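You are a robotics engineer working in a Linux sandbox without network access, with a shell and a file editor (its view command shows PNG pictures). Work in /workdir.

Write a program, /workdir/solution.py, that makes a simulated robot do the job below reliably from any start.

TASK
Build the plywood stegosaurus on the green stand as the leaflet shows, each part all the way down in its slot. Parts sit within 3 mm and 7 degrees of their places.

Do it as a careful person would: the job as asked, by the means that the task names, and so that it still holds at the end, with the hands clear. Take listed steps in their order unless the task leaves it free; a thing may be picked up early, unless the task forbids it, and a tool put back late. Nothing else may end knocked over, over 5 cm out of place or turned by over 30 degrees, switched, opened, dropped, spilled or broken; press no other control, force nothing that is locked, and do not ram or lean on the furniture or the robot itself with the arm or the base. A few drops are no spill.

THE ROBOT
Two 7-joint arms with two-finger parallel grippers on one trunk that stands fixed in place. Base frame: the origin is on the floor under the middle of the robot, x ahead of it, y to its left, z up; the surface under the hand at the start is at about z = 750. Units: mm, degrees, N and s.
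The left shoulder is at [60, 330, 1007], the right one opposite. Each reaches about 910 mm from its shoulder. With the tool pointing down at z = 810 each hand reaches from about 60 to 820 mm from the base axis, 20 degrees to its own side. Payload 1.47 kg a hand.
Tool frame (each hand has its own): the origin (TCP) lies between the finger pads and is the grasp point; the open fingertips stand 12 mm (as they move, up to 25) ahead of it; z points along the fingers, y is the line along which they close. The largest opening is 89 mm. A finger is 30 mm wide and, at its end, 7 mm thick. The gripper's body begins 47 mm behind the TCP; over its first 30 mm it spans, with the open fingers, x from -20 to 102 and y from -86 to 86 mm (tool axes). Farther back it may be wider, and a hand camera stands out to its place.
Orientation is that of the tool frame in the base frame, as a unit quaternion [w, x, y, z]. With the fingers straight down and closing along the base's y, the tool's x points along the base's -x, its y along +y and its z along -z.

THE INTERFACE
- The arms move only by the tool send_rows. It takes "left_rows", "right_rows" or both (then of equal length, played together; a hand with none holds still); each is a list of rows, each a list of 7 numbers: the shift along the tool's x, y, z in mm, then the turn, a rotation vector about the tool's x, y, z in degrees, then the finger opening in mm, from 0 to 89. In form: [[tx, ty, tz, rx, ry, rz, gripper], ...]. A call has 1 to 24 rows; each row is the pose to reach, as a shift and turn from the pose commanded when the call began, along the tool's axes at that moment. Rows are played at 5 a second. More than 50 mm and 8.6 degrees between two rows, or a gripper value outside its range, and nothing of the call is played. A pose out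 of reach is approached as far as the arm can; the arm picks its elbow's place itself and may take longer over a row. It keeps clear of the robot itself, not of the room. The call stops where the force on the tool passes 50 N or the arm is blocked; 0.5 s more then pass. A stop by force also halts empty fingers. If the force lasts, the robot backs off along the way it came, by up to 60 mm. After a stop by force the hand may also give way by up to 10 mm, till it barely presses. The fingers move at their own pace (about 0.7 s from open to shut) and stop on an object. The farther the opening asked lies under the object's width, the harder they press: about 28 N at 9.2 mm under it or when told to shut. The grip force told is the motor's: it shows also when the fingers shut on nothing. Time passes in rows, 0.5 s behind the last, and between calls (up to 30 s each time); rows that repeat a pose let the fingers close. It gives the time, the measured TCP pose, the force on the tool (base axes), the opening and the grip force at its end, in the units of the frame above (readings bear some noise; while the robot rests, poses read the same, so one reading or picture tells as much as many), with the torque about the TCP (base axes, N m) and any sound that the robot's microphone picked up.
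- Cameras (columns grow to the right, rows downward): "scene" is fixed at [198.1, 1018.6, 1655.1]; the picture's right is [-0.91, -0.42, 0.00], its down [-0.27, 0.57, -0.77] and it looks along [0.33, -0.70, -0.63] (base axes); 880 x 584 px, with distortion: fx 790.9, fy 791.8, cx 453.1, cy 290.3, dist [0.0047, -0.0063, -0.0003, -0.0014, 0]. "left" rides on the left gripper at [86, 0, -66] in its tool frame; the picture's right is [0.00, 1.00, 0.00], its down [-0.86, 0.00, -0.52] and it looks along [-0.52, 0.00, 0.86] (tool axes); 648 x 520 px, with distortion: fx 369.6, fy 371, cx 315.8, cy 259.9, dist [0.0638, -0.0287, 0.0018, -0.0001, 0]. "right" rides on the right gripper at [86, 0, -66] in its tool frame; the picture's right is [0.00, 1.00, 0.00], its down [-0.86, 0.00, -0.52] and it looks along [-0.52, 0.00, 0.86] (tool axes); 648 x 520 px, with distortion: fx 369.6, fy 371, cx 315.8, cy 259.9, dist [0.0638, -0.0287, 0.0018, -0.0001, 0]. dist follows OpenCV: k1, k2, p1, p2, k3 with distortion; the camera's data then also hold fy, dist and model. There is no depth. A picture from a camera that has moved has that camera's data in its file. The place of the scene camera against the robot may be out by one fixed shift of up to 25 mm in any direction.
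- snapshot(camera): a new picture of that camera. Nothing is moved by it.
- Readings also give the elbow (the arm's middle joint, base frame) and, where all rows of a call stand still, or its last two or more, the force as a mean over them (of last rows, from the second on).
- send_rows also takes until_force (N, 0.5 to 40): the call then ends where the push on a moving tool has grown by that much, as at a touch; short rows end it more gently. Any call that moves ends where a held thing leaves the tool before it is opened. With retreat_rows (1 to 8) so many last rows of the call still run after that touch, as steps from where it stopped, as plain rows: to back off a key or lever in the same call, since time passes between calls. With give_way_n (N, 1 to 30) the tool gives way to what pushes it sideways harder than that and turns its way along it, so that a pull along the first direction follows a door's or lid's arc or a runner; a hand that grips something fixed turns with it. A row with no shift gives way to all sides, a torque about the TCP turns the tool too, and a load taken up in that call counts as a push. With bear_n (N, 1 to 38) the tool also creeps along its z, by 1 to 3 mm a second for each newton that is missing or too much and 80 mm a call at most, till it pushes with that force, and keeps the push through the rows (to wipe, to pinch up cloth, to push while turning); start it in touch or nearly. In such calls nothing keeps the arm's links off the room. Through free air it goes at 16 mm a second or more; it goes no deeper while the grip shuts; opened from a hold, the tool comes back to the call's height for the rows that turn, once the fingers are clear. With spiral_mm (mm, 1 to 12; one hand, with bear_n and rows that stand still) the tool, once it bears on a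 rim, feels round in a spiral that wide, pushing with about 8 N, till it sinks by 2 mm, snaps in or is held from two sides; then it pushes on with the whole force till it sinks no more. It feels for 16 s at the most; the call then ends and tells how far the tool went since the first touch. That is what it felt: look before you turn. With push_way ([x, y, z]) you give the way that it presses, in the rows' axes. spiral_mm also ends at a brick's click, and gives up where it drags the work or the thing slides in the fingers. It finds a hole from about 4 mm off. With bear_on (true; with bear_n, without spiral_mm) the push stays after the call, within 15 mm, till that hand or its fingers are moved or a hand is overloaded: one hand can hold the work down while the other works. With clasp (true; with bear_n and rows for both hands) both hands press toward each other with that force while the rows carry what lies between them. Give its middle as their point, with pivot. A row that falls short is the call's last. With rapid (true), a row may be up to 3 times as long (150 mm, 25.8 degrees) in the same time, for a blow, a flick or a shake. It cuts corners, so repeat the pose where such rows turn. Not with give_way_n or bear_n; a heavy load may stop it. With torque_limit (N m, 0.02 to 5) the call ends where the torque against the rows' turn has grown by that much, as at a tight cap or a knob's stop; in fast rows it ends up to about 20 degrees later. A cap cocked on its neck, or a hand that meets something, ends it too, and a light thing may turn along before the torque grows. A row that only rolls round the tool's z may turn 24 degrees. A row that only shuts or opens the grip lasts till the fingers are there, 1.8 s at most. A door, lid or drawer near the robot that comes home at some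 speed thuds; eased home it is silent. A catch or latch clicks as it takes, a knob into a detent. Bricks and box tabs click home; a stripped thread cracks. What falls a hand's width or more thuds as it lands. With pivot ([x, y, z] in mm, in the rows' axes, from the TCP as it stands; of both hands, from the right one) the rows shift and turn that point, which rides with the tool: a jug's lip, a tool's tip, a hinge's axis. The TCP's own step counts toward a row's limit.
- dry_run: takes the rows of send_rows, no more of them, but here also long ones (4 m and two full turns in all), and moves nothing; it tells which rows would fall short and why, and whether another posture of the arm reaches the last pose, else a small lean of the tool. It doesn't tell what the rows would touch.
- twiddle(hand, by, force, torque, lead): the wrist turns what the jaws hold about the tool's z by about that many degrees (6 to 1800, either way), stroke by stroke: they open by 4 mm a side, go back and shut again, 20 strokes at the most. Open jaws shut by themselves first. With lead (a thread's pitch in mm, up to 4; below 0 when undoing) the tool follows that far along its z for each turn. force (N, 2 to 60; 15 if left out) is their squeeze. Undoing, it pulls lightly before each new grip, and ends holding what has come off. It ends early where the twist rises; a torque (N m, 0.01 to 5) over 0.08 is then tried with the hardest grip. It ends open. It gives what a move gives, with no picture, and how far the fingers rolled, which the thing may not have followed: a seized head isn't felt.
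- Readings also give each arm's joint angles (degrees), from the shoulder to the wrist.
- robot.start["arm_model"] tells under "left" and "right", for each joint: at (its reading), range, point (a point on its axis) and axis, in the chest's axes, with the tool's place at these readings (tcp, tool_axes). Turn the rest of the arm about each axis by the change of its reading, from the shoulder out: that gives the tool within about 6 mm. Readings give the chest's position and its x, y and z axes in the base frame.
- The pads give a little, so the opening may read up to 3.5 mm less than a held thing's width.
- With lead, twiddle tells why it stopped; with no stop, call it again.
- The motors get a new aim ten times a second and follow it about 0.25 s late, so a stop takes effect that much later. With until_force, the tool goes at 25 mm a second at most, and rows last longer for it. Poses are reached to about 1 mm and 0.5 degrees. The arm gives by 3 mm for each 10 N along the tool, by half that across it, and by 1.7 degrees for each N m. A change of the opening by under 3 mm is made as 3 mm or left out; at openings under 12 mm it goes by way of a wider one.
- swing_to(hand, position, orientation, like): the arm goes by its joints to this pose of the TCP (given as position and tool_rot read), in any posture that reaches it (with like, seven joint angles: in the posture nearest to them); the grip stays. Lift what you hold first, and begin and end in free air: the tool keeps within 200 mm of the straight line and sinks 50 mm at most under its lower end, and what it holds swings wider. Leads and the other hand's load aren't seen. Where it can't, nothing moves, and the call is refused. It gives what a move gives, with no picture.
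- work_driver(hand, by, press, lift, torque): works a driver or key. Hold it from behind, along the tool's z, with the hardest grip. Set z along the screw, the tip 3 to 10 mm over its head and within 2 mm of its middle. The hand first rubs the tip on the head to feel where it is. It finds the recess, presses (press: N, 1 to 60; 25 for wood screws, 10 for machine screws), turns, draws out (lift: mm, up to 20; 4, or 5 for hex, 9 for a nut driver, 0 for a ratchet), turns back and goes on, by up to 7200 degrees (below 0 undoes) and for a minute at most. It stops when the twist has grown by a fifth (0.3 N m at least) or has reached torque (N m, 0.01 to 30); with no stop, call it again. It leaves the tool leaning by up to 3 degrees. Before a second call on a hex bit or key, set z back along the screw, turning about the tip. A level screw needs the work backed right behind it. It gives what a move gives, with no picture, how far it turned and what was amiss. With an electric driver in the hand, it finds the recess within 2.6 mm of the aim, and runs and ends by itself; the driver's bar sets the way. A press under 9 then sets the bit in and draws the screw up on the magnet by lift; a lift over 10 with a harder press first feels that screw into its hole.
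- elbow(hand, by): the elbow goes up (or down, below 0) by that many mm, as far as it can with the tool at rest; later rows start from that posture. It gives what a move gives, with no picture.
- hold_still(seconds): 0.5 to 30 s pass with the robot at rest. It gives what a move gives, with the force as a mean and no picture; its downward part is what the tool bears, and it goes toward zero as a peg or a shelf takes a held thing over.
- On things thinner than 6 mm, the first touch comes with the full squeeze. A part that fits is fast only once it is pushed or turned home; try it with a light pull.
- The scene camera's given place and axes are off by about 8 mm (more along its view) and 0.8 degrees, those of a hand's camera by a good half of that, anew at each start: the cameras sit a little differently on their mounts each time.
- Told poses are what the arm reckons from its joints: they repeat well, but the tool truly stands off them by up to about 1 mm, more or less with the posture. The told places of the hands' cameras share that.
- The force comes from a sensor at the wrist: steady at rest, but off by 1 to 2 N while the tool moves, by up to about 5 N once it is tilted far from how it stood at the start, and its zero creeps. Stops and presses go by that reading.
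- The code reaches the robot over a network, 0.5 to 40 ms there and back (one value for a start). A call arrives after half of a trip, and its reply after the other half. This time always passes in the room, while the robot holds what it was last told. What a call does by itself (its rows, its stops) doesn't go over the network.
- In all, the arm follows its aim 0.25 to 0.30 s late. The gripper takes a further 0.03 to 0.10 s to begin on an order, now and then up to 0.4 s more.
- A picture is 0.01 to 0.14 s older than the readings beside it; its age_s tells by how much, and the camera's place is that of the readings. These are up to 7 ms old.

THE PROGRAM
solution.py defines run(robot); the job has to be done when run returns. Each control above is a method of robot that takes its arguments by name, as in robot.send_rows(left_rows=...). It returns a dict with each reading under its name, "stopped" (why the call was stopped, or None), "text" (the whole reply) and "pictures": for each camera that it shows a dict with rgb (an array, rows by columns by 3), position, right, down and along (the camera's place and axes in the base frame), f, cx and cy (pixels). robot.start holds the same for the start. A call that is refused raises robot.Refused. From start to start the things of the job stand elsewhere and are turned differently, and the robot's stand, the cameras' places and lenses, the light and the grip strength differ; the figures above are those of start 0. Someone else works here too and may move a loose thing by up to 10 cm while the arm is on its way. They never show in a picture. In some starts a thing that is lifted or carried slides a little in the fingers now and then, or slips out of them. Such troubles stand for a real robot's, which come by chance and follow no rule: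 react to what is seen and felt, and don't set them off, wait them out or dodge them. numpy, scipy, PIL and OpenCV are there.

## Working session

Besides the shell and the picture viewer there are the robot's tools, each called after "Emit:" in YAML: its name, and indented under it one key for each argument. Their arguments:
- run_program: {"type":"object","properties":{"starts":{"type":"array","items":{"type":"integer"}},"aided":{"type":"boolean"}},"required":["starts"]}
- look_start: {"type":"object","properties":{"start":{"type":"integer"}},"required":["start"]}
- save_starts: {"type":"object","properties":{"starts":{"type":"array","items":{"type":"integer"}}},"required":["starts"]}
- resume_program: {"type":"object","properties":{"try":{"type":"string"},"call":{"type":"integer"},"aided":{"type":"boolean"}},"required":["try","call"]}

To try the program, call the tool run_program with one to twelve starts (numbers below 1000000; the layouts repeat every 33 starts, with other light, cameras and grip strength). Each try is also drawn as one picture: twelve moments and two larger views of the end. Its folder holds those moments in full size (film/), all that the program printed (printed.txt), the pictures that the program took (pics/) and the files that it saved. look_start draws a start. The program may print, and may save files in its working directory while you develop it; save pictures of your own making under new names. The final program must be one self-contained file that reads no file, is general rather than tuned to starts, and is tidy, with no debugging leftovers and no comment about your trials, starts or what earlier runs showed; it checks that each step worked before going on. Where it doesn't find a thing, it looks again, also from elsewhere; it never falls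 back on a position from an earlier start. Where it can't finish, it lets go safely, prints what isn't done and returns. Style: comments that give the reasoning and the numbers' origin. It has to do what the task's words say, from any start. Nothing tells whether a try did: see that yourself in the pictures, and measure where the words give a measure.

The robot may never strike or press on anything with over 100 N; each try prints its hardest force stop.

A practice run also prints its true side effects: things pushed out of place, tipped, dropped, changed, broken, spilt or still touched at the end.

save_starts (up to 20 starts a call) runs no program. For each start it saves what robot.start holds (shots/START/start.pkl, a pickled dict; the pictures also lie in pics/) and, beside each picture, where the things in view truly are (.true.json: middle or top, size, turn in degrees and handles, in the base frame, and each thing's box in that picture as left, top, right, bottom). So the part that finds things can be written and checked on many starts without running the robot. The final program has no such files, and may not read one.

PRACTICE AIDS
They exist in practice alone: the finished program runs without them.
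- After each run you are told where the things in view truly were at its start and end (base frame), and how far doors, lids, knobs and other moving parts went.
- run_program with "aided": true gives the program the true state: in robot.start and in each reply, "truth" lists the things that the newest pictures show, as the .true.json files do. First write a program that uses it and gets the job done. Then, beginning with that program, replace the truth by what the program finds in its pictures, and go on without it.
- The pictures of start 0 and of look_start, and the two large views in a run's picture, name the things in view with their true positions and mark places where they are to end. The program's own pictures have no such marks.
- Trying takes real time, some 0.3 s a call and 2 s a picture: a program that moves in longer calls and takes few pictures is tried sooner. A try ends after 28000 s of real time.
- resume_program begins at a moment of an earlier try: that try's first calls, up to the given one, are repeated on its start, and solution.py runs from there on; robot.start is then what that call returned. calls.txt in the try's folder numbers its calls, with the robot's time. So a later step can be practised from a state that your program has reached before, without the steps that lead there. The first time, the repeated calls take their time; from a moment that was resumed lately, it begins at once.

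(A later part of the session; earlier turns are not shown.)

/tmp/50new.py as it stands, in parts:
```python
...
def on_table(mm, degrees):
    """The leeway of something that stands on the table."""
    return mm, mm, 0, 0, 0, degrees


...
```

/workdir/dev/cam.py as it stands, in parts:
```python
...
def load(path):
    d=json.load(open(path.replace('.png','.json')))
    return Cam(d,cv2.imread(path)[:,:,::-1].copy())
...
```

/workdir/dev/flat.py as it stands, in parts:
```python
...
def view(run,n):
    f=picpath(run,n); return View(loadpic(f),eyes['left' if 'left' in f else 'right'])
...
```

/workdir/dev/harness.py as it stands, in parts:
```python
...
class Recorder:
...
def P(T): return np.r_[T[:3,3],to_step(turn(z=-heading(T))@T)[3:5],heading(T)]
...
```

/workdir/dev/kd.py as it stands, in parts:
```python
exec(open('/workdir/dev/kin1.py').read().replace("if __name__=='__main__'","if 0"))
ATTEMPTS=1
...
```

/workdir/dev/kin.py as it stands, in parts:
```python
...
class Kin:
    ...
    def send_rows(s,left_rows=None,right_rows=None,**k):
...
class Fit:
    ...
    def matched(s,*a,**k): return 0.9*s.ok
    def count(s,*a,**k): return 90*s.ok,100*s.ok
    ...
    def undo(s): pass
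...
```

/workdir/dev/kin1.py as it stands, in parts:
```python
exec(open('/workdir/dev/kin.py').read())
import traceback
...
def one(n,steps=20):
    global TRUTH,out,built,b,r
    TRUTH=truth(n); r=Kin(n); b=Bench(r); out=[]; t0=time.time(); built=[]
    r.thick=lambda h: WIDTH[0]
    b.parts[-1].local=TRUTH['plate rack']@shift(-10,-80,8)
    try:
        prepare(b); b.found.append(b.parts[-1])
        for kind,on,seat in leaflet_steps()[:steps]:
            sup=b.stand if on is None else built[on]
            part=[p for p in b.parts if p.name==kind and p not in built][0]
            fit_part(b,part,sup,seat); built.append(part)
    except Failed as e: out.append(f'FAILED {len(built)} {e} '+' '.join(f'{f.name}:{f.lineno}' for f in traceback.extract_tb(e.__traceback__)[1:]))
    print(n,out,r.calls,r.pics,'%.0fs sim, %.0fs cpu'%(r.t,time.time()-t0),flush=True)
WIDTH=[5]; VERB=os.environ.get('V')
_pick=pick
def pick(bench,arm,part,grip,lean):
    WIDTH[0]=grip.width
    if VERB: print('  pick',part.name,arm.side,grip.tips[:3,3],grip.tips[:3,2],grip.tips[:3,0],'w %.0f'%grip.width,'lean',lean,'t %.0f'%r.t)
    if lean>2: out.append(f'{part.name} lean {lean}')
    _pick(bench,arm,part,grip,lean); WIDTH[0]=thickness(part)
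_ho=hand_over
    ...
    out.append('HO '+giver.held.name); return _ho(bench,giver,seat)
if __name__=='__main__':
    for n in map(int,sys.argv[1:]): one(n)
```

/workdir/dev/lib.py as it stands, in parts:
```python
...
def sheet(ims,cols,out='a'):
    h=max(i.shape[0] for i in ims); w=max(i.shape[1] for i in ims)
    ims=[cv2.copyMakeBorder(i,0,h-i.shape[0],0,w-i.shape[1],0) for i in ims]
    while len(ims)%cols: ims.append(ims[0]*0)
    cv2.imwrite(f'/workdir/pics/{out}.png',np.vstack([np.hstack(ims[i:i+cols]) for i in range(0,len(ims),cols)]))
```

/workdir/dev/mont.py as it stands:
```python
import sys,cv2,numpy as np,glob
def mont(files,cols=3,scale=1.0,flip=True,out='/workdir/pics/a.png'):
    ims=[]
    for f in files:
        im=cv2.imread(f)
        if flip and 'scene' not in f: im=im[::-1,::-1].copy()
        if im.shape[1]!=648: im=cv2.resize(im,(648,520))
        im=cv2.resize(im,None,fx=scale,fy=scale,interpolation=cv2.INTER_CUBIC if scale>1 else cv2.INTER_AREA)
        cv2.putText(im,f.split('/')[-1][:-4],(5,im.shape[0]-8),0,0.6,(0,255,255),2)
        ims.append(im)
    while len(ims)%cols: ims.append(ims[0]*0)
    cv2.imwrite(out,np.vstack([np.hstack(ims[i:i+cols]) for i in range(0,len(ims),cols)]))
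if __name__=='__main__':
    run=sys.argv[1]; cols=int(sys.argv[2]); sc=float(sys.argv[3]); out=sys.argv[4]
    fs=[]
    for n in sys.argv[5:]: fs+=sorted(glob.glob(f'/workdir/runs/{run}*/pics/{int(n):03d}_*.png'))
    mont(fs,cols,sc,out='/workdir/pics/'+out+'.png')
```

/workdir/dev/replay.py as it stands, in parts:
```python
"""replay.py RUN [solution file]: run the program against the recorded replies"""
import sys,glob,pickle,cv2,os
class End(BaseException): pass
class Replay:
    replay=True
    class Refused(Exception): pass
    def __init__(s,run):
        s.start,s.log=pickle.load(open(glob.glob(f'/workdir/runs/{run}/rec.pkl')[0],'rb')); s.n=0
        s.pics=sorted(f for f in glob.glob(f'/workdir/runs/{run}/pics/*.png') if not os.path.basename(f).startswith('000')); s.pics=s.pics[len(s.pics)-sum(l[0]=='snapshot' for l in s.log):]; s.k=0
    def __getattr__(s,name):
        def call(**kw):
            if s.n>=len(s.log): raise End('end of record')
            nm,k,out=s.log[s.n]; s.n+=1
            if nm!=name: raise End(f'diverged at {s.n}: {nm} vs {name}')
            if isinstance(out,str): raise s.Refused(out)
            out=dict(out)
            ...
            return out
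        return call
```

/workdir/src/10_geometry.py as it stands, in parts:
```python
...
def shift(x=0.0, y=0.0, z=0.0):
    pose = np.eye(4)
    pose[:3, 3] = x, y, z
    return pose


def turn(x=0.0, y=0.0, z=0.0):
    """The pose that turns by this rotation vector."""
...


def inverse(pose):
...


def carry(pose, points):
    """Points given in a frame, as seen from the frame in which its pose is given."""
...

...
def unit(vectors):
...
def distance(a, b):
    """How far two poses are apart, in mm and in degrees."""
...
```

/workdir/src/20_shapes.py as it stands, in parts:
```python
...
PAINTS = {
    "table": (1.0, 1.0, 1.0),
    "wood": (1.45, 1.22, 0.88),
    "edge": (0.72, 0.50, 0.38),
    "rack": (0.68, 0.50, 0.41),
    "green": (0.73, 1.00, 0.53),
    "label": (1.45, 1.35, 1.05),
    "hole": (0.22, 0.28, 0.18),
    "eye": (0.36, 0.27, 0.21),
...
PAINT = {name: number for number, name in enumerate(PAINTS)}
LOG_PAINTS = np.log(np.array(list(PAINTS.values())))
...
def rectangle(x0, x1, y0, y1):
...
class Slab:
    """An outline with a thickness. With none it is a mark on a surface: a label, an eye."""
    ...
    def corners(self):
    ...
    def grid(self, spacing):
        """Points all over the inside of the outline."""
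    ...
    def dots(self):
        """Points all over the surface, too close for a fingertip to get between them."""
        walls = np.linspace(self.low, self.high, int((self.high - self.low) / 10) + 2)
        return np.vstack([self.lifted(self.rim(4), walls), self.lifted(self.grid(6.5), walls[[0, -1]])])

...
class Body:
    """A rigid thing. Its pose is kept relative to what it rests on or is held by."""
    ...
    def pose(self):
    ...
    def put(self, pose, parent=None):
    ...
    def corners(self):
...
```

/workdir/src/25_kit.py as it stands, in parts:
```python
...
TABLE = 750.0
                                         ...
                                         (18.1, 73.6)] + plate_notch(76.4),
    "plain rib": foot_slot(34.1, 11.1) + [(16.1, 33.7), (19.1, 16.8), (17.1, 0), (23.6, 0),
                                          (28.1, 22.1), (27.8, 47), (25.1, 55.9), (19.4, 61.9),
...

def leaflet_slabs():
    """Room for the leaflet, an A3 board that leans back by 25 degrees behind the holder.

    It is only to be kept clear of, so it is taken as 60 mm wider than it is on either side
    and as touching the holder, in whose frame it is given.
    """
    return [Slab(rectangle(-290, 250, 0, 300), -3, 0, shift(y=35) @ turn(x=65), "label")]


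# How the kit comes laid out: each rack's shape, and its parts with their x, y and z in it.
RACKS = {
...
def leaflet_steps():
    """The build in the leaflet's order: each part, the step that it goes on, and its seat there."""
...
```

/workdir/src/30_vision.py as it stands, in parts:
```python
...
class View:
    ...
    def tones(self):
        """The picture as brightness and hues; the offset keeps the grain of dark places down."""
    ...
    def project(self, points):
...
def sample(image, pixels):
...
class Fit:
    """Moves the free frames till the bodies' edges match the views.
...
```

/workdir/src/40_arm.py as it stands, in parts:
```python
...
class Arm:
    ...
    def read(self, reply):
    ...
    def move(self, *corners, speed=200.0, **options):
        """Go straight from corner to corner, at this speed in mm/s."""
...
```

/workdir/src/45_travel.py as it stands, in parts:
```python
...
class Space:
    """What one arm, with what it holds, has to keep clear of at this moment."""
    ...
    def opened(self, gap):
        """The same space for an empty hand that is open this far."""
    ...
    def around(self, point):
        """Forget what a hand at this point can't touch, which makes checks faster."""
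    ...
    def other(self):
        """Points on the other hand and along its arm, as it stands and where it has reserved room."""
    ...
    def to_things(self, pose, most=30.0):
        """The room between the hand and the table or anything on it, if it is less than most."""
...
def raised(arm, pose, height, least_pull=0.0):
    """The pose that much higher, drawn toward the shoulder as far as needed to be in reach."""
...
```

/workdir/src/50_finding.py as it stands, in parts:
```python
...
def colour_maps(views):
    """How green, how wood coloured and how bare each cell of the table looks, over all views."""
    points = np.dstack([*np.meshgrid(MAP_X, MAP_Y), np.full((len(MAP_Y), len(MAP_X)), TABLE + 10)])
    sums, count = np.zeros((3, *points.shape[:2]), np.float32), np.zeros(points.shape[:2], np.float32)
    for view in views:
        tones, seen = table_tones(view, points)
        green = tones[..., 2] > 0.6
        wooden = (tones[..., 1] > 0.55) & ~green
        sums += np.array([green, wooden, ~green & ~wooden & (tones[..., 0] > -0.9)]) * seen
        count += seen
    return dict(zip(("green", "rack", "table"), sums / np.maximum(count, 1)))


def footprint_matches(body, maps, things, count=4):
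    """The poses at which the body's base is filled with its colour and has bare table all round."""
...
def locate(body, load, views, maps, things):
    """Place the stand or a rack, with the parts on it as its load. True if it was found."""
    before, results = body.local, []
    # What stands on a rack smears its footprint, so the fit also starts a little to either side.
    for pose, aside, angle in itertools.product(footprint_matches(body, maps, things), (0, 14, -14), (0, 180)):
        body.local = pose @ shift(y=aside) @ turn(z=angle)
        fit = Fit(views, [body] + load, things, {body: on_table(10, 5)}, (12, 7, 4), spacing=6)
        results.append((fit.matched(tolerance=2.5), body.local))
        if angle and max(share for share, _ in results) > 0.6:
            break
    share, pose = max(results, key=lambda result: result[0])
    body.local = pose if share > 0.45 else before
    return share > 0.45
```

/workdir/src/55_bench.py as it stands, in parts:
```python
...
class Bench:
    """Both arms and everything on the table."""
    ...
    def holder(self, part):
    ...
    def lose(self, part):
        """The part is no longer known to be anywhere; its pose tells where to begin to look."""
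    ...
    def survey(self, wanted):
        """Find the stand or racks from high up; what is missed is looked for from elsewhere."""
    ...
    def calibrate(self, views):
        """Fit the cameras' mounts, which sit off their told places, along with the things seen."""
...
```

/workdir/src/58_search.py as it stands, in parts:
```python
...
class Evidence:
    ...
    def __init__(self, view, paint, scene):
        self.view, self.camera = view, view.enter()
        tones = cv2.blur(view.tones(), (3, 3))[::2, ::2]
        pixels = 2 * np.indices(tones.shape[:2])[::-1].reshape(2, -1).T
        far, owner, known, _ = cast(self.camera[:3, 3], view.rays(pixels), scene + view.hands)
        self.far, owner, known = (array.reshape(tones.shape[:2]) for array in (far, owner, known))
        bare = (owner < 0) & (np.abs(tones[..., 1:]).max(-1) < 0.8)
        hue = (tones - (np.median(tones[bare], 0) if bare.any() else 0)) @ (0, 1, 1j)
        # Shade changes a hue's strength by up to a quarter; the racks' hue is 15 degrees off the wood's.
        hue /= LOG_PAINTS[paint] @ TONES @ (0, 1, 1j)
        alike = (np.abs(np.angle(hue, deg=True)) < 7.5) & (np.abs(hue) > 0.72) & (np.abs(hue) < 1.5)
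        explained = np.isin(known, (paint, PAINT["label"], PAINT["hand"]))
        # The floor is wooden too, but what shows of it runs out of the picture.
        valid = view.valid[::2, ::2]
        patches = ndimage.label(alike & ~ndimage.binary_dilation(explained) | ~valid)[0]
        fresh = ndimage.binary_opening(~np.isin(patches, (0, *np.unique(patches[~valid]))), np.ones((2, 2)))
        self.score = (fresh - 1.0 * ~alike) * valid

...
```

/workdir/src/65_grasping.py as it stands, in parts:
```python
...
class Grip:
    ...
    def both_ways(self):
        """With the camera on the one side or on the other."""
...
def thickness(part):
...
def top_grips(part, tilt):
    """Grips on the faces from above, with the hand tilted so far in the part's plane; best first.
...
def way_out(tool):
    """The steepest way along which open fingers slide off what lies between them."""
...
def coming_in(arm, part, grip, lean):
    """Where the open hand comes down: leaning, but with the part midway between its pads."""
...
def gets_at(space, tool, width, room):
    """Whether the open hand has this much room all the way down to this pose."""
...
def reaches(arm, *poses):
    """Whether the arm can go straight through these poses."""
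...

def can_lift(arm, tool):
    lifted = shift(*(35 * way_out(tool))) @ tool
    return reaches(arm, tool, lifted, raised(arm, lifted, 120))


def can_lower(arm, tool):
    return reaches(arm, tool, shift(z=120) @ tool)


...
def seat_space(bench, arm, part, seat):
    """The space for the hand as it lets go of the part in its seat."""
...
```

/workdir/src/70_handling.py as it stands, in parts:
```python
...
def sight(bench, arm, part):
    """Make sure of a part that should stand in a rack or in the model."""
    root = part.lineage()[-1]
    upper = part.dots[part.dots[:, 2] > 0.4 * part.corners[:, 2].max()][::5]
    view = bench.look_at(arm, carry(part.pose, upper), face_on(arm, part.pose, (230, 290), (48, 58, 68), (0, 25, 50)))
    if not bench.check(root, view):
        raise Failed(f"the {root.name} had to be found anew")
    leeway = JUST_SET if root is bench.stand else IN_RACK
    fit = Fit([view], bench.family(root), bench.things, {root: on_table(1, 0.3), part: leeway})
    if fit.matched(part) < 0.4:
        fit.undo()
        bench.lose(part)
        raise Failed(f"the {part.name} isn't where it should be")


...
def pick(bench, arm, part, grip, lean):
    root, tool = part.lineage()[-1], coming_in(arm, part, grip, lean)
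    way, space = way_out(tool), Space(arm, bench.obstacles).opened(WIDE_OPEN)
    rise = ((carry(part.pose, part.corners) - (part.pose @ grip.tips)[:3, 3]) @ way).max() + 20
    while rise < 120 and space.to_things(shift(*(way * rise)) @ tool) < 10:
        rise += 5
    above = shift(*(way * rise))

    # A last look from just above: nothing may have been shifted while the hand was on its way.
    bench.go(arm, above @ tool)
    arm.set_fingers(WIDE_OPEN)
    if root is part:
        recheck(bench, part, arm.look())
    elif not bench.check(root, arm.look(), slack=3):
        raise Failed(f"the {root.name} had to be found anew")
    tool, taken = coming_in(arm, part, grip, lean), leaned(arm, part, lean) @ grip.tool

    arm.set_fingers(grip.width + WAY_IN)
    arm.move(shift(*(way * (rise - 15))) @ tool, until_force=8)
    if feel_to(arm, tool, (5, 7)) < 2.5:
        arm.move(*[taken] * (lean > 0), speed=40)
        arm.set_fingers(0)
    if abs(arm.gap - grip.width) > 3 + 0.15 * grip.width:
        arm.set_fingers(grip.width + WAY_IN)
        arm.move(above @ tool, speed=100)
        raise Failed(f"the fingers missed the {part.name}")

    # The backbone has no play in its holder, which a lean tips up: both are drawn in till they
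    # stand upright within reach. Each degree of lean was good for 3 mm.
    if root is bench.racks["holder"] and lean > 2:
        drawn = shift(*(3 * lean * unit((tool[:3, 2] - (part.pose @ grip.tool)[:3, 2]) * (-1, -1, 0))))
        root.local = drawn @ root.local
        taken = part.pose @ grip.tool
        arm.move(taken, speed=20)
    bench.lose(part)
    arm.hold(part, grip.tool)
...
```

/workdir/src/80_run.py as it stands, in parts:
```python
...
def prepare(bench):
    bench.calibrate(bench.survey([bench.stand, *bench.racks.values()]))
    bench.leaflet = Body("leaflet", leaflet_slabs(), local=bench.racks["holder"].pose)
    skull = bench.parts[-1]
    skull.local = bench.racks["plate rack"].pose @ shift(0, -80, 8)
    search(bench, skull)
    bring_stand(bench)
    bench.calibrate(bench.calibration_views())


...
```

```bash
cd /workdir && export OMP_NUM_THREADS=1; python3 - <<'EOF'
p='/workdir/src/65_grasping.py'; s=open(p).read()
old=s[s.index("def can_lift("):s.index("def can_lower(")]
new='''def rise_over(part, grip):
    """How far the fingers have to go out to be 12 mm clear of the part."""
    tips = carry(part.pose @ grip.tips, [(-15, 0, 0), (15, 0, 0)])
    way = way_out(part.pose @ grip.tool)
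    return (carry(part.pose, part.corners) @ way).max() - (tips @ way).min() + 12


def can_lift(arm, tool, rise):
    lifted = shift(*((rise + 4) * way_out(tool))) @ tool
    return reaches(arm, tool, lifted, raised(arm, lifted, 120))


'''
s=s.replace(old,new).replace("can_lift(arm, tool)","can_lift(arm, tool, rise_over(part, grip))")
open(p,'w').write(s)
p='/workdir/src/70_handling.py'; s=open(p).read()
s=s.replace('''    rise = ((carry(part.pose, part.corners) - (part.pose @ grip.tips)[:3, 3]) @ way).max() + 20
    while rise < 120 and space.to_things(shift(*(way * rise)) @ tool) < 10:
        rise += 5
''','''    rise = rise_over(part, grip)
    while space.to_things(shift(*(way * rise)) @ tool) < 8 and can_lift(arm, tool, rise + 5):
        rise += 5
''').replace("rise - 15","rise - 8")
old=s[s.index("    # The backbone has no play"):s.index("    bench.lose(part)\n    arm.hold")]
new='''    # The backbone has no play in its holder, which a lean tips up: both are drawn in, by 40 mm at
    # the most, till they stand upright within reach.
    if root is bench.racks["holder"] and lean > 2:
        upright = part.pose @ grip.tool
        inward = unit((upright[:3, 2] - tool[:3, 2]) * (1, 1, 0))
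        drawn = next((mm for mm in range(10, 40, 5) if can_lift(arm, shift(*(mm * inward)) @ upright, 40)), 40)
        root.local = shift(*(drawn * inward)) @ root.local
        taken = part.pose @ grip.tool
        arm.move(taken, speed=20)
'''
s=s.replace(old,new)
open(p,'w').write(s)
EOF
cat > /tmp/t.py <<'EOF'
exec(open('/workdir/dev/kin1.py').read().replace("if __name__=='__main__'","if 0"))
one(15,4)
arm=b.arms['left']; part=[p for p in b.parts if p.name=='plain rib'][0]; seat=built[2].pose@leaflet_steps()[4][2]
print(part.pose,seat)
here, there = Space(arm, b.obstacles).around(part.middle), seat_space(b, arm, part, seat)
for g in top_grips(part,0)[:30]:
  for g in g.both_ways():
    tool=coming_in(arm,part,g,0)
    print(g.tips[:3,3],'%.1f %.1f'%(there.to_things(seat@g.tool,5),here.opened(20).to_things(tool,5)),gets_at(here,tool,5,1),can_lift(arm,tool,40),can_lower(arm,seat@g.tool))
EOF
python3 /tmp/t.py | head -40;  grep -v "trying again" /tmp/kin_all.txt | tail -13
```

```text
15 [] 197 52 306s sim, 5s cpu
[[  1.    -0.02   0.   718.09]
 [  0.02   1.     0.   373.02]
 [  0.     0.     1.   758.  ]
 [  0.     0.     0.     1.  ]] [[  1.    -0.05   0.   445.3 ]
 [  0.05   1.     0.     1.45]
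 [  0.     0.     1.   819.6 ]
 [  0.     0.     0.     1.  ]]
[ 0.   0.  45.4] -5.1 -18.5 False True True
[ 0.   0.  45.4] -5.1 -18.5 False False True
[ 0.   0.  43.4] -5.2 -20.1 False True True
[ 0.   0.  43.4] -5.2 -20.1 False False True
[ 0.   0.  41.4] -6.1 -20.1 False True True
[ 0.   0.  41.4] -6.1 -20.1 False False True
[ 0.   0.  39.4] -6.1 -20.9 False True True
[ 0.   0.  39.4] -6.1 -20.9 False False True
[ 0.   0.  47.4] -5.1 -18.5 False True True
[ 0.   0.  47.4] -5.1 -18.5 False False True
[ 0.   0.  37.4] -6.1 -21.8 False True True
[ 0.   0.  37.4] -6.1 -21.8 False False True
[ 0.   0.  35.4] -6.1 -21.0 False True True
[ 0.   0.  35.4] -6.1 -21.0 False False True
[ 0.   0.  33.4] -6.1 -22.0 False True True
[ 0.   0.  33.4] -6.1 -22.0 False False True
[ 0.   0.  49.4] -3.7 -17.8 False True True
[ 0.   0.  49.4] -3.7 -17.8 False False True
[10.   0.  45.4] -3.3 -21.8 False True True
[10.   0.  45.4] -3.3 -21.8 False False True
[-10.    0.   45.4] -3.3 -11.8 False True True
[-10.    0.   45.4] -3.3 -13.4 False False True
[10.   0.  43.4] -3.3 -22.4 False True True
[10.   0.  43.4] -3.3 -22.4 False False True
[-10.    0.   43.4] -3.3 -13.0 False True True
[-10.    0.   43.4] -3.3 -13.4 False False True
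[10.   0.  41.4] -3.3 -22.2 False True True
[10.   0.  41.4] -3.3 -22.2 False False True
[-10.    0.   41.4] -3.3 -13.4 False True True
[-10.    0.   41.4] -3.3 -13.4 False False True
[10.   0.  39.4] -3.3 -22.1 False True True
[10.   0.  39.4] -3.3 -22.1 False False True
9 [] 733 201 1101s sim, 22s cpu
10 ['FAILED 2 the backbone is not in its place fit_part:39'] 209 44 356s sim, 14s cpu
11 ['FAILED 13 the large plate is not in its place fit_part:39'] 551 144 848s sim, 22s cpu
12 [] 713 199 1057s sim, 19s cpu
13 [] 682 196 1007s sim, 17s cpu
14 [] 714 199 1074s sim, 20s cpu
15 ['FAILED 4 the plain rib is not in its place fit_part:39'] 208 60 319s sim, 279s cpu
16 [] 668 195 1002s sim, 15s cpu
17 [] 692 197 1015s sim, 16s cpu
18 ['backbone lean 6'] 684 197 990s sim, 12s cpu
19 [] 725 200 1080s sim, 14s cpu
20 [] 726 200 1035s sim, 16s cpu
21 [] 725 200 1073s sim, 15s cpu
```

```bash
cd /workdir && python3 - <<'EOF'
import glob,sys
sys.path.insert(0,'dev')
from mont import mont
fs=[]
for r in ('018_start7','018_start5'):
    fs+=[f for f in sorted(glob.glob(f'runs/{r}/pics/*.png')) if '/000' not in f][:4]
mont(fs,4,0.6,flip=False)
EOF
cat dev/leaf2.py
```

```text
exec(open('/workdir/dev/lib.py').read())
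lay=pickle.load(open('dev/layouts.pkl','rb')); ims=[]
for s in range(33):
    st=pickle.load(open(f'/workdir/shots/{s}/start.pkl','rb')); p=st['pictures']['scene']
    v=View(p,camera_pose(p),Body('m'))
    stand=Body('stand',stand_slabs(),local=lay[s]['stand'])
    racks={n:Body(n,RACKS[n][0],local=lay[s][n]) for n in RACKS}
    known=[stand]+list(racks.values())+[Body(k,part_slabs(k),racks[n],shift(x,y,z)) for n in RACKS for k,x,y,z in RACKS[n][1]]
    f=Fit([v],known,[],{v.tool:[10,10,10,.5,.5,.5]},(12,8,5,3,2),spacing=6)
    H=lay[s]['holder']; b=Body('leaflet',leaflet_slabs()); res=[]
    for dx,dy,a in itertools.product((-70,-30,10),(55,95),(-8,8)):
        b.local=H@shift(dx,dy)@turn(z=a); f=Fit([v],[b],[],{b:on_table(30,10)},(25,15,8,4),spacing=10); res.append((f.matched(tolerance=2.5),b.local))
    m,b.local=max(res,key=lambda r:r[0]); lay[s]['leaflet']=b.local; r=inverse(H)@b.local
    print(s,round(m,2),r[:2,3].round(),round(heading(r)),'abs',b.local[:2,3].round(),round(heading(b.local)),'holder',H[:2,3].round(),round(heading(H)))
pickle.dump(lay,open('dev/layouts.pkl','wb'))
```

View /workdir/pics/a.png

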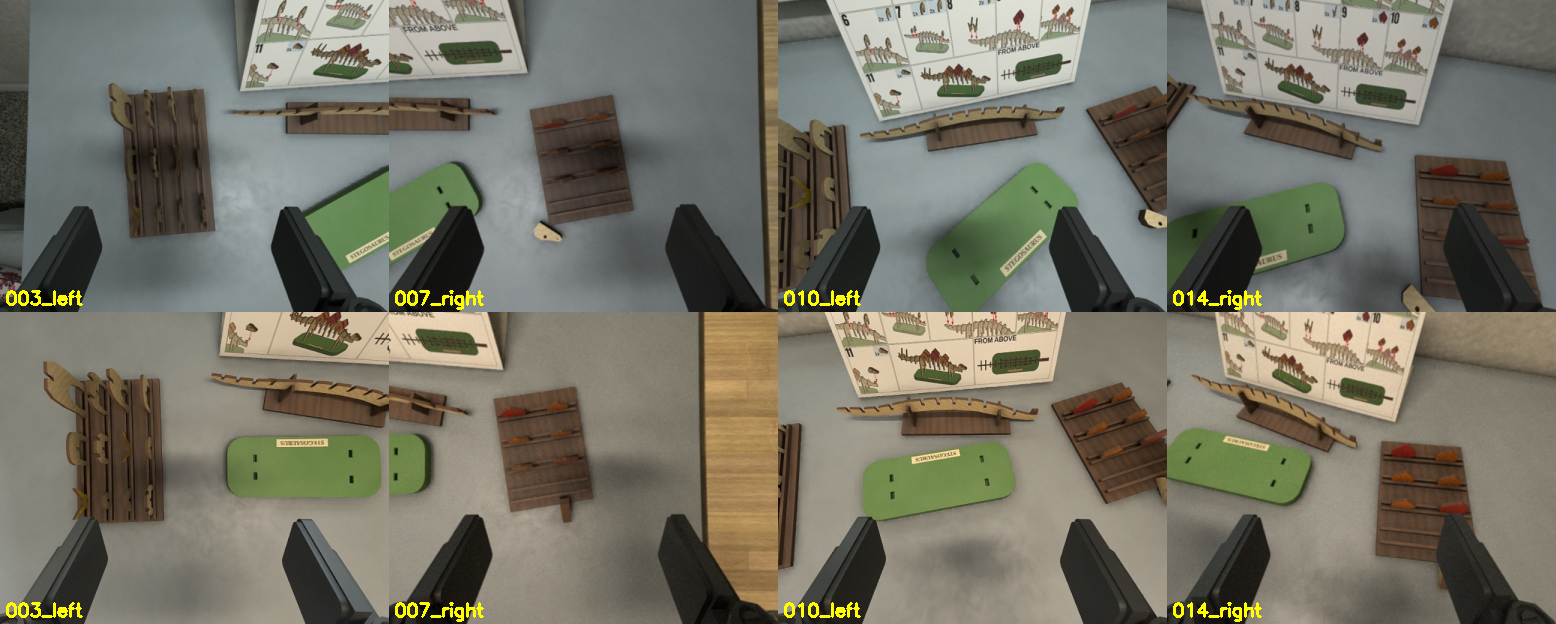

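```bash
cd /workdir && export OMP_NUM_THREADS=1; cat > dev/surv.py <<'EOF'
"""exec: survey_of(run) -> bench, views from a recorded run's first survey"""
exec(open('/workdir/dev/rp.py').read())
class R2(Replay):
    def __getattr__(s,name):
        def call(**kw):
            if name in('send_rows','swing_to'):
                k=s.n
                while s.log[k][0]!='hold_still': k+=1
                s.n=k; return dict(s.log[k][2],stopped=None)
            return Replay.__getattr__(s,name)(**kw)
        return call
def survey_of(r):
    global REC,travel
    keep=travel; travel=lambda arm,g,t: arm.read(arm.robot.send_rows()) or True
    REC=Recorder(R2(r)); b=Bench(REC); views=b.survey([b.stand,*b.racks.values()]); b.calibrate(views); travel=keep
    return b,views
EOF
cat > /tmp/t.py <<'EOF'
exec(open('/workdir/dev/surv.py').read())
PAINTS['paper']=(2.0,1.9,1.7); PAINT['paper']=len(PAINT); LOG_PAINTS=np.log(np.array(list(PAINTS.values())))
ims=[]
for r in sys.argv[1:]:
    b,views=survey_of(r); H=b.racks['holder'].pose; t=time.time()
    L=Body('leaflet',[Slab(rectangle(-210,210,0,297),0,0,turn(x=65),'paper')]); res=[]
    for dx,dy,a in itertools.product((-60,-20,20),(50,80),(-7,7)):
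        L.local=H@shift(dx,dy)@turn(z=a); f=Fit(views,[L],b.things,{L:on_table(30,10)},(25,15,8,4),spacing=10); res.append((f.matched(tolerance=2.5),L.local))
    m,L.local=max(res,key=lambda r:r[0]); print(r,np.sort([x[0] for x in res]),P(inverse(H)@L.local),time.time()-t)
    f=Fit(views,[L],b.things,{L:(5,5,5,5,0,2)},(10,5,3)); print(f.matched(),P(L.pose))
    F=L.pose@turn(x=65); g=np.mgrid[220:-20:-1,-240:240,0:1].transpose(1,2,3,0)[:,:,0][...,[1,0,2]]
    for v in views[2:]:
        im=sample(v.rgb,v.project(carry(F,g)))[:,:,::-1].copy(); cv2.rectangle(im,(30,-5),(450,220),(0,0,255),1); ims.append(im)
sheet(ims,4)
EOF
python3 /tmp/t.py 018_start2 018_start7 018_start5 018_start8
```

```text
018_start2 [0.05 0.06 0.09 0.35 0.37 0.37 0.39 0.39 0.39 0.39 0.39 0.4 ] [27.55 84.75  0.    0.   -0.   -6.95] 1.1465365886688232
0.4043807919123842 [767.84 155.86 754.75  -4.94   0.   -95.35]
018_start7 [0.   0.   0.   0.   0.   0.   0.   0.02 0.02 0.02 0.02 0.05] [10.06 50.51 -0.   -0.   -0.    6.42] 0.6168913841247559
0.05952380952380952 [ 807.89 -545.68  749.64    0.02    0.      6.01]
018_start5 [0.14 0.44 0.44 0.94 0.94 0.94 0.94 0.94 0.94 0.94 0.94 0.94] [-0.22 81.44  0.   -0.    0.    5.14] 1.0447514057159424
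0.9844810863239574 [824.42 121.54 755.97  -4.77   0.01 -93.83]
018_start8 [0.28 0.37 0.38 0.39 0.42 0.88 0.88 0.88 0.88 0.88 0.88 0.88] [ 0.19 68.09  0.   -0.    0.   -0.92] 1.2015926837921143
0.9873417721518988 [746.59  47.01 755.33  -4.86  -0.   -88.76]
```

View /workdir/pics/a.png

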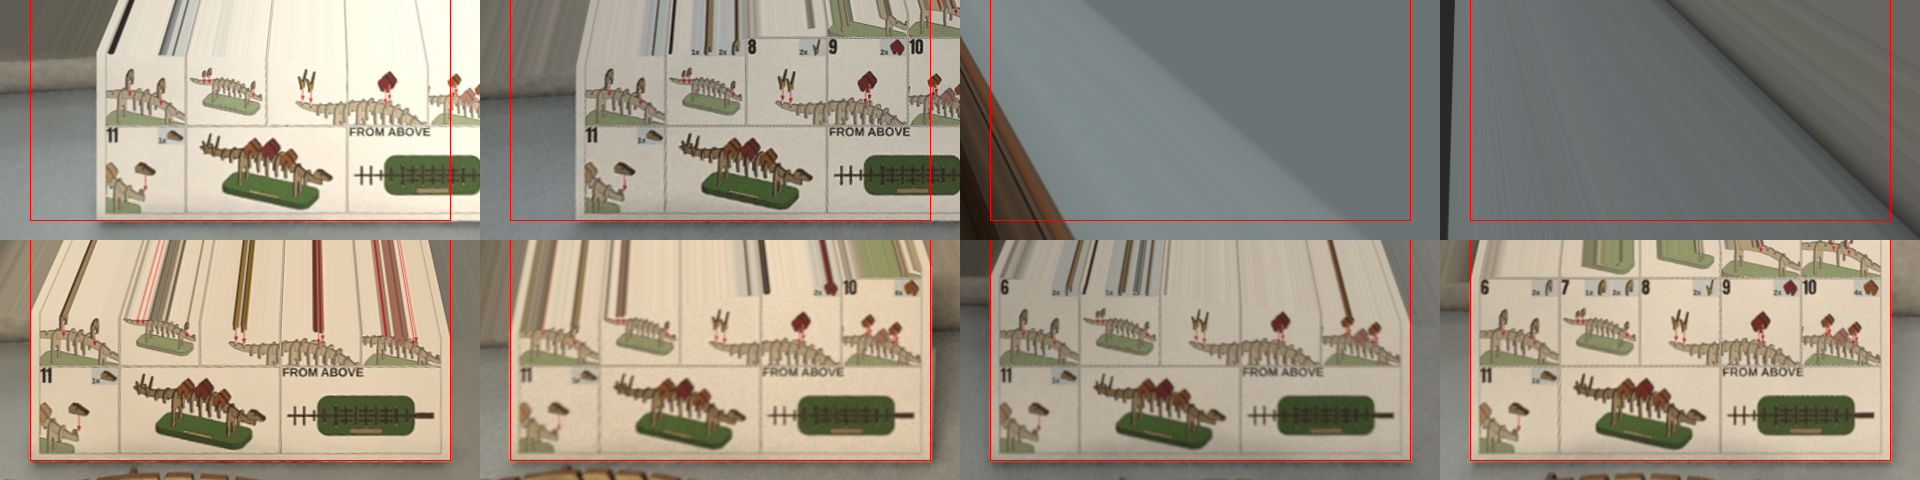

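```bash
cd /workdir && export OMP_NUM_THREADS=1; python3 - <<'EOF'
p='/workdir/src/25_kit.py'; s=open(p).read()
old=s[s.index("def leaflet_slabs"):s.index("# How the kit comes laid out")]
new='''def leaflet_slabs(margin=0):
    """An A3 board that leans back by 30 degrees; the origin is under the middle of its lower edge."""
    return [Slab(rectangle(-210 - margin, 210 + margin, 0, 297), 0, 0, shift(z=5.5) @ turn(x=60), "paper")]


'''
s=s.replace(old,new); open(p,'w').write(s)
p='/workdir/src/20_shapes.py'; s=open(p).read()
s=s.replace('''    "hole": (0.22''','''    "paper": (2.0, 1.9, 1.7),
    "hole": (0.22''')
s=s.replace("walls = np.linspace(self.low, self.high, int((self.high - self.low) / 10) + 2)","walls = np.unique(np.linspace(self.low, self.high, int((self.high - self.low) / 10) + 2))")
s=s.replace("self.lifted(self.grid(6.5), walls[[0, -1]])","self.lifted(self.grid(6.5), {self.low, self.high})")
open(p,'w').write(s)
p='/workdir/src/58_search.py'; s=open(p).read()
s=s.replace('(paint, PAINT["label"], PAINT["hand"])','(paint, PAINT["label"], PAINT["paper"], PAINT["hand"])'); open(p,'w').write(s)
p='/workdir/src/50_finding.py'; s=open(p).read()
s=s.replace('''        wooden = (tones[..., 1] > 0.55) & ~green
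        sums += np.array([green, wooden, ~green & ~wooden & (tones[..., 0] > -0.9)]) * seen
        count += seen
''','''        wooden = (tones[..., 1] > 0.5) & ~green
        rack = wooden & (tones[..., 2] < 0.05)  # plywood and the floor are yellower
        sums += np.array([green, rack, ~green & ~wooden & (tones[..., 0] > -0.9)]) * seen
        count += seen
''').replace('"""How green, how wood coloured and how bare','"""How green, how dark brown and how bare')
s=s.replace('''        results.append((fit.matched(tolerance=2.5), body.local))
        if angle and max(share for share, _ in results) > 0.6:
            break
    share, pose = max(results, key=lambda result: result[0])
    body.local = pose if share > 0.45 else before
    return share > 0.45
''','''        found, total = fit.count(tolerance=2.5)
        results.append((found / (total + 60), body.local))  # a corner alone proves nothing
        if angle and max(share for share, _ in results) > 0.6:
            break
    share, pose = max(results, key=lambda result: result[0])
    body.local = pose if share > 0.45 else before
    return share > 0.45


def locate_leaflet(holder, views, things):
    """The leaflet, behind the holder, to keep clear of; taken as wider if its sides don't show."""
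    board, results = Body("leaflet", leaflet_slabs()), []
    for aside, behind, angle in itertools.product(range(-120, 121, 40), (50, 85), (-8, 8)):
        board.local = holder.pose @ shift(aside, behind) @ turn(z=angle)
        fit = Fit(views, [board], things, {board: on_table(30, 10)}, (25, 15, 8, 4), spacing=12)
        results.append((fit.matched(tolerance=2.5), board.local))
    share, pose = max(results, key=lambda result: result[0])
    return Body("leaflet", leaflet_slabs(0 if share > 0.65 else 60), local=pose)
''')
open(p,'w').write(s)
p='/workdir/src/80_run.py'; s=open(p).read()
s=s.replace('''    bench.calibrate(bench.survey([bench.stand, *bench.racks.values()]))
    bench.leaflet = Body("leaflet", leaflet_slabs(), local=bench.racks["holder"].pose)
''','''    views = bench.survey([bench.stand, *bench.racks.values()])
    bench.calibrate(views)
    bench.leaflet = locate_leaflet(bench.racks["holder"], views, bench.things)
''')
open(p,'w').write(s)
p='/workdir/dev/kin.py'; s=open(p).read()
s+='''
def locate_leaflet(holder,views,things): return Body('leaflet',leaflet_slabs(20),local=holder.pose@shift(0,55))
'''
open(p,'w').write(s)
EOF
cat > /tmp/t.py <<'EOF'
exec(open('/workdir/dev/surv.py').read())
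lay=pickle.load(open('/workdir/dev/layouts.pkl','rb'))
ol=locate
def locate(body,load,views,maps,things):
    ok=ol(body,load,views,maps,things); f=Fit(views,[body]+load,things,{},(4,),spacing=6); a,t=f.count(tolerance=2.5)
    print('  ',body.name[:5],ok,'%.2f/%d'%(a/(t+60),t),'err %.0f %.1f'%distance(body.pose,lay[int(r.split('start')[1])][body.name]),end=''); return ok
for r in sys.argv[1:]:
    b,views=survey_of(r); L=locate_leaflet(b.racks['holder'],views,b.things); print(' |',r,P(inverse(b.racks['holder'].pose)@L.pose)[[0,1,5]],np.ptp(L.corners[:,0]))
EOF
python3 /tmp/t.py 018_start2 018_start7 018_start5 018_start8 018_start3 018_start4 017_start1 016_start0; grep -v "trying again" /tmp/kin_all.txt | tail -11
```

```text
   stand True 0.81/411 err 4 0.2   bone  True 0.77/493 err 7 0.1   plate True 0.70/581 err 5 0.1   holde True 0.78/688 err 6 0.2 | 018_start2 [92.78 73.76 -6.86] 420.0
   stand True 0.63/422 err 3 0.4   bone  True 0.77/752 err 4 0.6   plate True 0.56/611 err 5 0.2   holde True 0.51/680 err 6 0.1 | 018_start7 [10.18 64.91  3.87] 420.0
   stand True 0.61/516 err 8 0.4   bone  True 0.82/616 err 7 0.7   plate True 0.59/791 err 4 0.2   holde True 0.74/688 err 9 0.4 | 018_start5 [ 0.02 78.1   5.26] 420.0
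   stand True 0.55/444 err 2 0.8   bone  True 0.46/799 err 3 0.7   plate True 0.66/495 err 2 0.3   holde True 0.46/701 err 2 1.9 | 018_start8 [ 0.09 65.16 -0.96] 420.0
   stand False 0.00/53 err 934 14.0   bone  True 0.76/807 err 6 0.4   plate True 0.72/702 err 8 0.4   holde True 0.46/710 err 3 2.624 [] 665 195 989s sim, 10s cpu
25 [] 719 199 1049s sim, 12s cpu
26 [] 676 196 1004s sim, 12s cpu
27 ['large plate lean 8'] 708 199 1065s sim, 24s cpu
   SHORT left [772.18 158.18 832.08] [ 10.57  66.56   0.    37.16  10.35  72.19 -91.13]
   SHORT left [771.01 158.35 842.15] [ 10.46  69.67   0.    30.33  10.16  77.17 -90.31]
28 ['backbone lean 10'] 664 194 1014s sim, 12s cpu
29 ['backbone lean 4'] 678 196 1001s sim, 13s cpu
30 [] 708 198 1074s sim, 15s cpu
31 [] 690 197 1038s sim, 13s cpu
32 ['FAILED 2 the backbone is not in its place fit_part:39'] 214 44 368s sim, 9s cpuTraceback (most recent call last):
  File "/tmp/t.py", line 8, in <module>
    b,views=survey_of(r); L=locate_leaflet(b.racks['holder'],views,b.things); print(' |',r,P(inverse(b.racks['holder'].pose)@L.pose)[[0,1,5]],np.ptp(L.corners[:,0]))
            ~~~~~~~~~^^^
  File "<string>", line 15, in survey_of
  File "/workdir/src/55_bench.py", line 70, in survey
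    views += self.views_from_above(spots)
             ~~~~~~~~~~~~~~~~~~~~~^^^^^^^
  File "/workdir/src/55_bench.py", line 63, in views_from_above
    views.append(arm.look())
                 ~~~~~~~~^^
  File "/workdir/src/40_arm.py", line 182, in look
    picture = self.robot.snapshot(camera=self.side)["pictures"][self.side]
              ~~~~~~~~~~~~~~~~~~~~~~~~~~~~~~~~~~~~~~~~~~~~~~~~~^^^^^^^^^^^
KeyError: 'right'
```

```bash
cd /workdir && export OMP_NUM_THREADS=1; python3 - <<'EOF'
p='/workdir/src/50_finding.py'; s=open(p).read()
old=s[s.index("    before, results = body.local, []"):s.index("def locate_leaflet")]
new='''    before, results = body.local, []
    # The cameras' mounts may not be fitted yet, so each view may be off by itself.
    free = {body: on_table(10, 5), **{view.tool: (3, 3, 3, 0.3, 0.3, 0.3) for view in views}}
    # What stands on a rack smears its footprint, so the fit also starts a little to either side.
    for pose, aside, angle in itertools.product(footprint_matches(body, maps, things), (0, 14, -14), (0, 180)):
        body.local = pose @ shift(y=aside) @ turn(z=angle)
        fit = Fit(views, [body] + load, things, free, (14, 9, 5, 3), spacing=6)
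        found, total = fit.count(tolerance=1.8)
        results.append((found / (total + 60), body.local))  # a corner alone proves nothing
        fit.undo()
        if angle and max(share for share, _ in results) > 0.68:
            break
    share, pose = max(results, key=lambda result: result[0])
    body.local = pose if share > 0.5 else before
    return share > 0.5


'''
s=s.replace(old,new); open(p,'w').write(s)
EOF
cat > /tmp/t.py <<'EOF'
exec(open('/workdir/dev/surv.py').read())
exec(open('/workdir/src/50_finding.py').read().replace("    share, pose = max(results, key=lambda result: result[0])\n    body.local","    print(' ',body.name[:5],np.sort([x[0] for x in results])[::-1][:5],end='')\n    share, pose = max(results, key=lambda result: result[0])\n    body.local"))
lay=pickle.load(open('/workdir/dev/layouts.pkl','rb'))
for r in sys.argv[1:]:
    t=time.time(); b,views=survey_of(r); L=locate_leaflet(b.racks['holder'],views,b.things); print(' |',r,P(inverse(b.racks['holder'].pose)@L.pose)[[0,1,5]],np.ptp(L.corners[:,0]),[round(distance(x.pose,lay[int(r.split('start')[1])][x.name])[0]) for x in b.found],round(time.time()-t))
EOF
python3 /tmp/t.py 018_start2 018_start7 018_start5 018_start8 018_start3 018_start4 017_start1 016_start0
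```

```text
  stand [0.85 0.62]  bone  [0.75 0.33 0.17 0.17 0.17]  plate [0.84 0.44]  holde [0.88 0.52] | 018_start2 [92.77 73.76 -6.86] 420.0 [3, 4, 3, 3] 12
  stand [0.8  0.55]  bone  [0.81 0.44]  plate [0.82 0.44]  holde [0.84 0.49] | 018_start7 [10.18 64.91  3.87] 420.0 [2, 3, 2, 3] 8
  stand [0.87 0.62]  bone  [0.83 0.38]  plate [0.84 0.47]  holde [0.86 0.49] | 018_start5 [ 0.03 78.1   5.26] 420.0 [1, 2, 1, 0] 8
  stand [0.78 0.52]  bone  [0.79 0.41]  plate [0.81 0.4 ]  holde [0.87 0.5 ] | 018_start8 [ 0.09 65.16 -0.96] 420.0 [1, 2, 1, 2] 9
  stand [0.89 0.62]  bone  [0.77 0.44]  plate [0.82 0.39]  holde [0.86 0.46] | 018_start3 [18.85 72.1  -6.16] 420.0 [1, 1, 1, 1] 10
  stand [0.88 0.6 ]  bone  [0.82 0.45]  plate [0.82 0.39]  holde [0.87 0.46] | 018_start4 [36.22 81.52  3.1 ] 420.0 [2, 2, 2, 2] 10
  stand [0.87 0.63]  bone  [0.78 0.45]  plate [0.79 0.46]  holde [0.88 0.52] | 017_start1 [-33.74  72.8   -8.3 ] 420.0 [1, 1, 2, 1] 10
  stand [0.87 0.61]  bone  [0.77 0.41]  plate [0.82 0.43]  holde [0.85 0.43] | 016_start0 [66.58 60.32 -2.94] 420.0 [2, 2, 2, 2] 11
```

```bash
cd /workdir && export OMP_NUM_THREADS=1; sed -i 's/body.local = pose if share > 0.5 else before/body.local = pose if share > 0.6 else before/; s/    return share > 0.5$/    return share > 0.6/' src/50_finding.py; (python3 dev/kin1.py 5 6 10 11 15 18 27 28 29 32 22 23 > /tmp/kin_all.txt 2>&1 &) ; cat > dev/kin2.py <<'EOF'
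"""each part laid flat on the table (random place and turn) before its step"""
exec(open('/workdir/dev/kin1.py').read().replace("if __name__=='__main__'","if 0"))
rng=np.random.default_rng(int(sys.argv[2])); ATTEMPTS=2
_fp=fit_part
def fit_part(b,part,sup,seat):
    b.lose(part)
    dots=np.vstack([carry(t.pose,t.dots) for t in b.obstacles])
    for k in range(500):
        c=(part.corners.min(0)+part.corners.max(0))/2
        part.local=shift(rng.uniform(380,720),rng.uniform(-100,400) if 'plate' not in part.name and part.name!='skull' else rng.uniform(-300,100),TABLE+thickness(part)/2)@turn(z=rng.uniform(0,360))@turn(x=rng.choice((90,-90)))@shift(*-c)
        if cdist(carry(part.pose,part.dots[::5]),dots[::3]).min()>25: break
    t=time.time(); t1=r.t; print(part.name,part.middle)
    try: _fp(b,part,sup,seat)
    except Failed as e:
        print('   GAVE UP')
        for a in b.arms.values(): a.held=None
        b.lose(part); part.put(sup.pose@seat,sup)
    print('      cpu %.0f sim %.0f'%(time.time()-t,r.t-t1))
one(int(sys.argv[1]))
EOF
V=1 timeout 550 python3 dev/kin2.py 4 0 2>&1 | cut -c1-200
```

```text
(no output)
```

```bash
cd /workdir && export OMP_NUM_THREADS=1; cat /tmp/kin_all.txt | uniq; V=1 timeout 200 python3 -u dev/kin2.py 4 0 > /tmp/k2.txt 2>&1; cut -c1-200 /tmp/k2.txt
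```

```text
5 [] 725 200 1095s sim, 19s cpu
6 ['backbone lean 8'] 681 196 1024s sim, 14s cpu
10 [] 687 197 1025s sim, 12s cpu
11 [] 706 198 1071s sim, 14s cpu
15 [] 664 195 929s sim, 10s cpu
18 ['backbone lean 6'] 684 197 1001s sim, 12s cpu
27 [] 708 199 1064s sim, 13s cpu
28 ['backbone lean 10'] 664 194 1015s sim, 12s cpu
29 ['backbone lean 4'] 678 196 1022s sim, 13s cpu
32 [] 692 197 1042s sim, 12s cpu
22 [] 703 198 1061s sim, 13s cpu
23 [] 700 198 1025s sim, 13s cpu
hind leg [596.57  34.89 752.5 ]
  pick hind leg left [ 0.  -2.2 66. ] [ 0. -1.  0.] [-0. -0. -1.] w 60 lean 0 t 173
      cpu 8 sim 59
foreleg [628.03 171.81 752.5 ]
  pick foreleg left [-0.  -2.2 54. ] [ 0. -1.  0.] [-0. -0. -1.] w 48 lean 0 t 232
      cpu 17 sim 66
backbone [425.93 260.74 752.5 ]
  pick backbone left [-20.    -2.2   52.51] [ 0. -1.  0.] [-1.  0.  0.] w 31 lean 0 t 298
      cpu 11 sim 72
long rib [582.06  68.96 752.5 ]
  pick long rib left [-0.  -2.2 45. ] [ 0. -1.  0.] [-0. -0. -1.] w 60 lean 0 t 371
      cpu 14 sim 70
plain rib [577.31  49.35 752.5 ]
  pick plain rib left [ 1.59  2.2  39.34] [0. 1. 0.] [ 0.26 -0.    0.97] w 61 lean 0 t 441
      cpu 16 sim 72
plain rib [549.12 164.66 752.5 ]
  pick plain rib left [ 1.59  2.2  39.34] [0. 1. 0.] [ 0.26 -0.    0.97] w 61 lean 0 t 513
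      cpu 14 sim 72
short rib [520.98 267.24 752.5 ]
  pick short rib left [-1.25  2.2  32.23] [0. 1. 0.] [-0.26 -0.    0.97] w 56 lean 0 t 584
the short rib can't be handed over as it is held; trying again
  pick short rib left [-1.25  2.2  32.23] [0. 1. 0.] [-0.26 -0.    0.97] w 56 lean 0 t 609
the short rib can't be handed over as it is held; trying again
   GAVE UP
      cpu 17 sim 42
short rib [419.08 264.51 752.5 ]
  pick short rib left [-7.74  2.2  43.35] [0. 1. 0.] [-0.5  -0.    0.87] w 59 lean 0 t 626
the short rib can't be handed over as it is held; trying again
  pick short rib left [-1.25  2.2  32.23] [0. 1. 0.] [-0.26 -0.    0.97] w 56 lean 0 t 651
the short rib can't be handed over as it is held; trying again
   GAVE UP
      cpu 97 sim 43
wide ring [709.09 -92.65 752.5 ]
```

```bash
cd /workdir && export OMP_NUM_THREADS=1; python3 - <<'EOF'
p='/workdir/dev/kin1.py'; s=open(p).read()
s=s.replace("r.thick=lambda h: WIDTH[0]","r.thick=lambda h: WIDTH[h]").replace("WIDTH=[5];","WIDTH={};").replace("    WIDTH[0]=grip.width\n","    WIDTH[arm.side]=grip.width; WIDTH[arm.other.side]=thickness(part)\n").replace("; WIDTH[0]=thickness(part)","")
open(p,'w').write(s)
EOF
V=1 timeout 400 python3 -u -m cProfile -o /tmp/prof dev/kin2.py 4 0 > /tmp/k2.txt 2>&1 & 
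cd /workdir; V=1 timeout 400 python3 -u dev/kin2.py 1 1 > /tmp/k3.txt 2>&1; wait; cut -c1-200 /tmp/k3.txt | paste - - - | cut -c1-220 | tail -30; tail -3 /tmp/k2.txt
```

```text
hind leg [553.7  276.52 752.5 ]	  pick hind leg left [-0.   2.2 65. ] [0. 1. 0.] [-0. -0.  1.] w 60 lean 0 t 182	      cpu 11 sim 72
foreleg [580.43 -87.75 752.5 ]	  pick foreleg right [-0.  -2.2 54. ] [ 0. -1.  0.] [-0. -0. -1.] w 48 lean 0 t 254	      cpu 19 sim 78
backbone [477.06 274.11 752.5 ]	  pick backbone left [-20.     2.2   52.51] [0. 1. 0.] [-1.  0. -0.] w 31 lean 0 t 331	      cpu 17 sim 70
long rib [571.1   93.88 752.5 ]	  pick long rib left [-0.  -2.2 45. ] [ 0. -1.  0.] [-0. -0. -1.] w 60 lean 0 t 401	   SHORT right [ 471.45   23.46 1049.02] [ 37.25 -10.31   0.   143.43 -13.98  -8.8  157.51]
the right hand didn't get through; trying again	      cpu 37 sim 77	plain rib [477.79 291.38 752.5 ]
  pick plain rib left [ 1.59  2.2  39.34] [0. 1. 0.] [-0.26  0.   -0.97] w 61 lean 0 t 478	      cpu 51 sim 74	plain rib [405.57 381.43 752.5 ]
  pick plain rib left [ 1.59  2.2  39.34] [0. 1. 0.] [ 0.26 -0.    0.97] w 61 lean 0 t 552	      cpu 79 sim 77	short rib [559.94 205.79 752.5 ]
  pick short rib left [-1.25  2.2  32.23] [0. 1. 0.] [-0.26 -0.    0.97] w 56 lean 0 t 630	      cpu 46 sim 76	short rib [443.51 237.34 752.5 ]
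  pick short rib left [-5.1 -5.3 27.4] [0.5  0.87 0.  ] [-0.87  0.5  -0.  ] w 55 lean 0 t 706	      cpu 63 sim 70	wide ring [428.96 258.69 752.5 ]
  pick wide ring left [-2.1   5.3  19.16] [-0.5  -0.87  0.  ] [-0.87  0.5   0.  ] w 38 lean 0 t 776	      cpu 43 sim 69	wide ring [562.57 125.52 752.5 ]
   GAVE UP
      cpu 38 sim 14
spikes [624.53 -92.   752.5 ]
```

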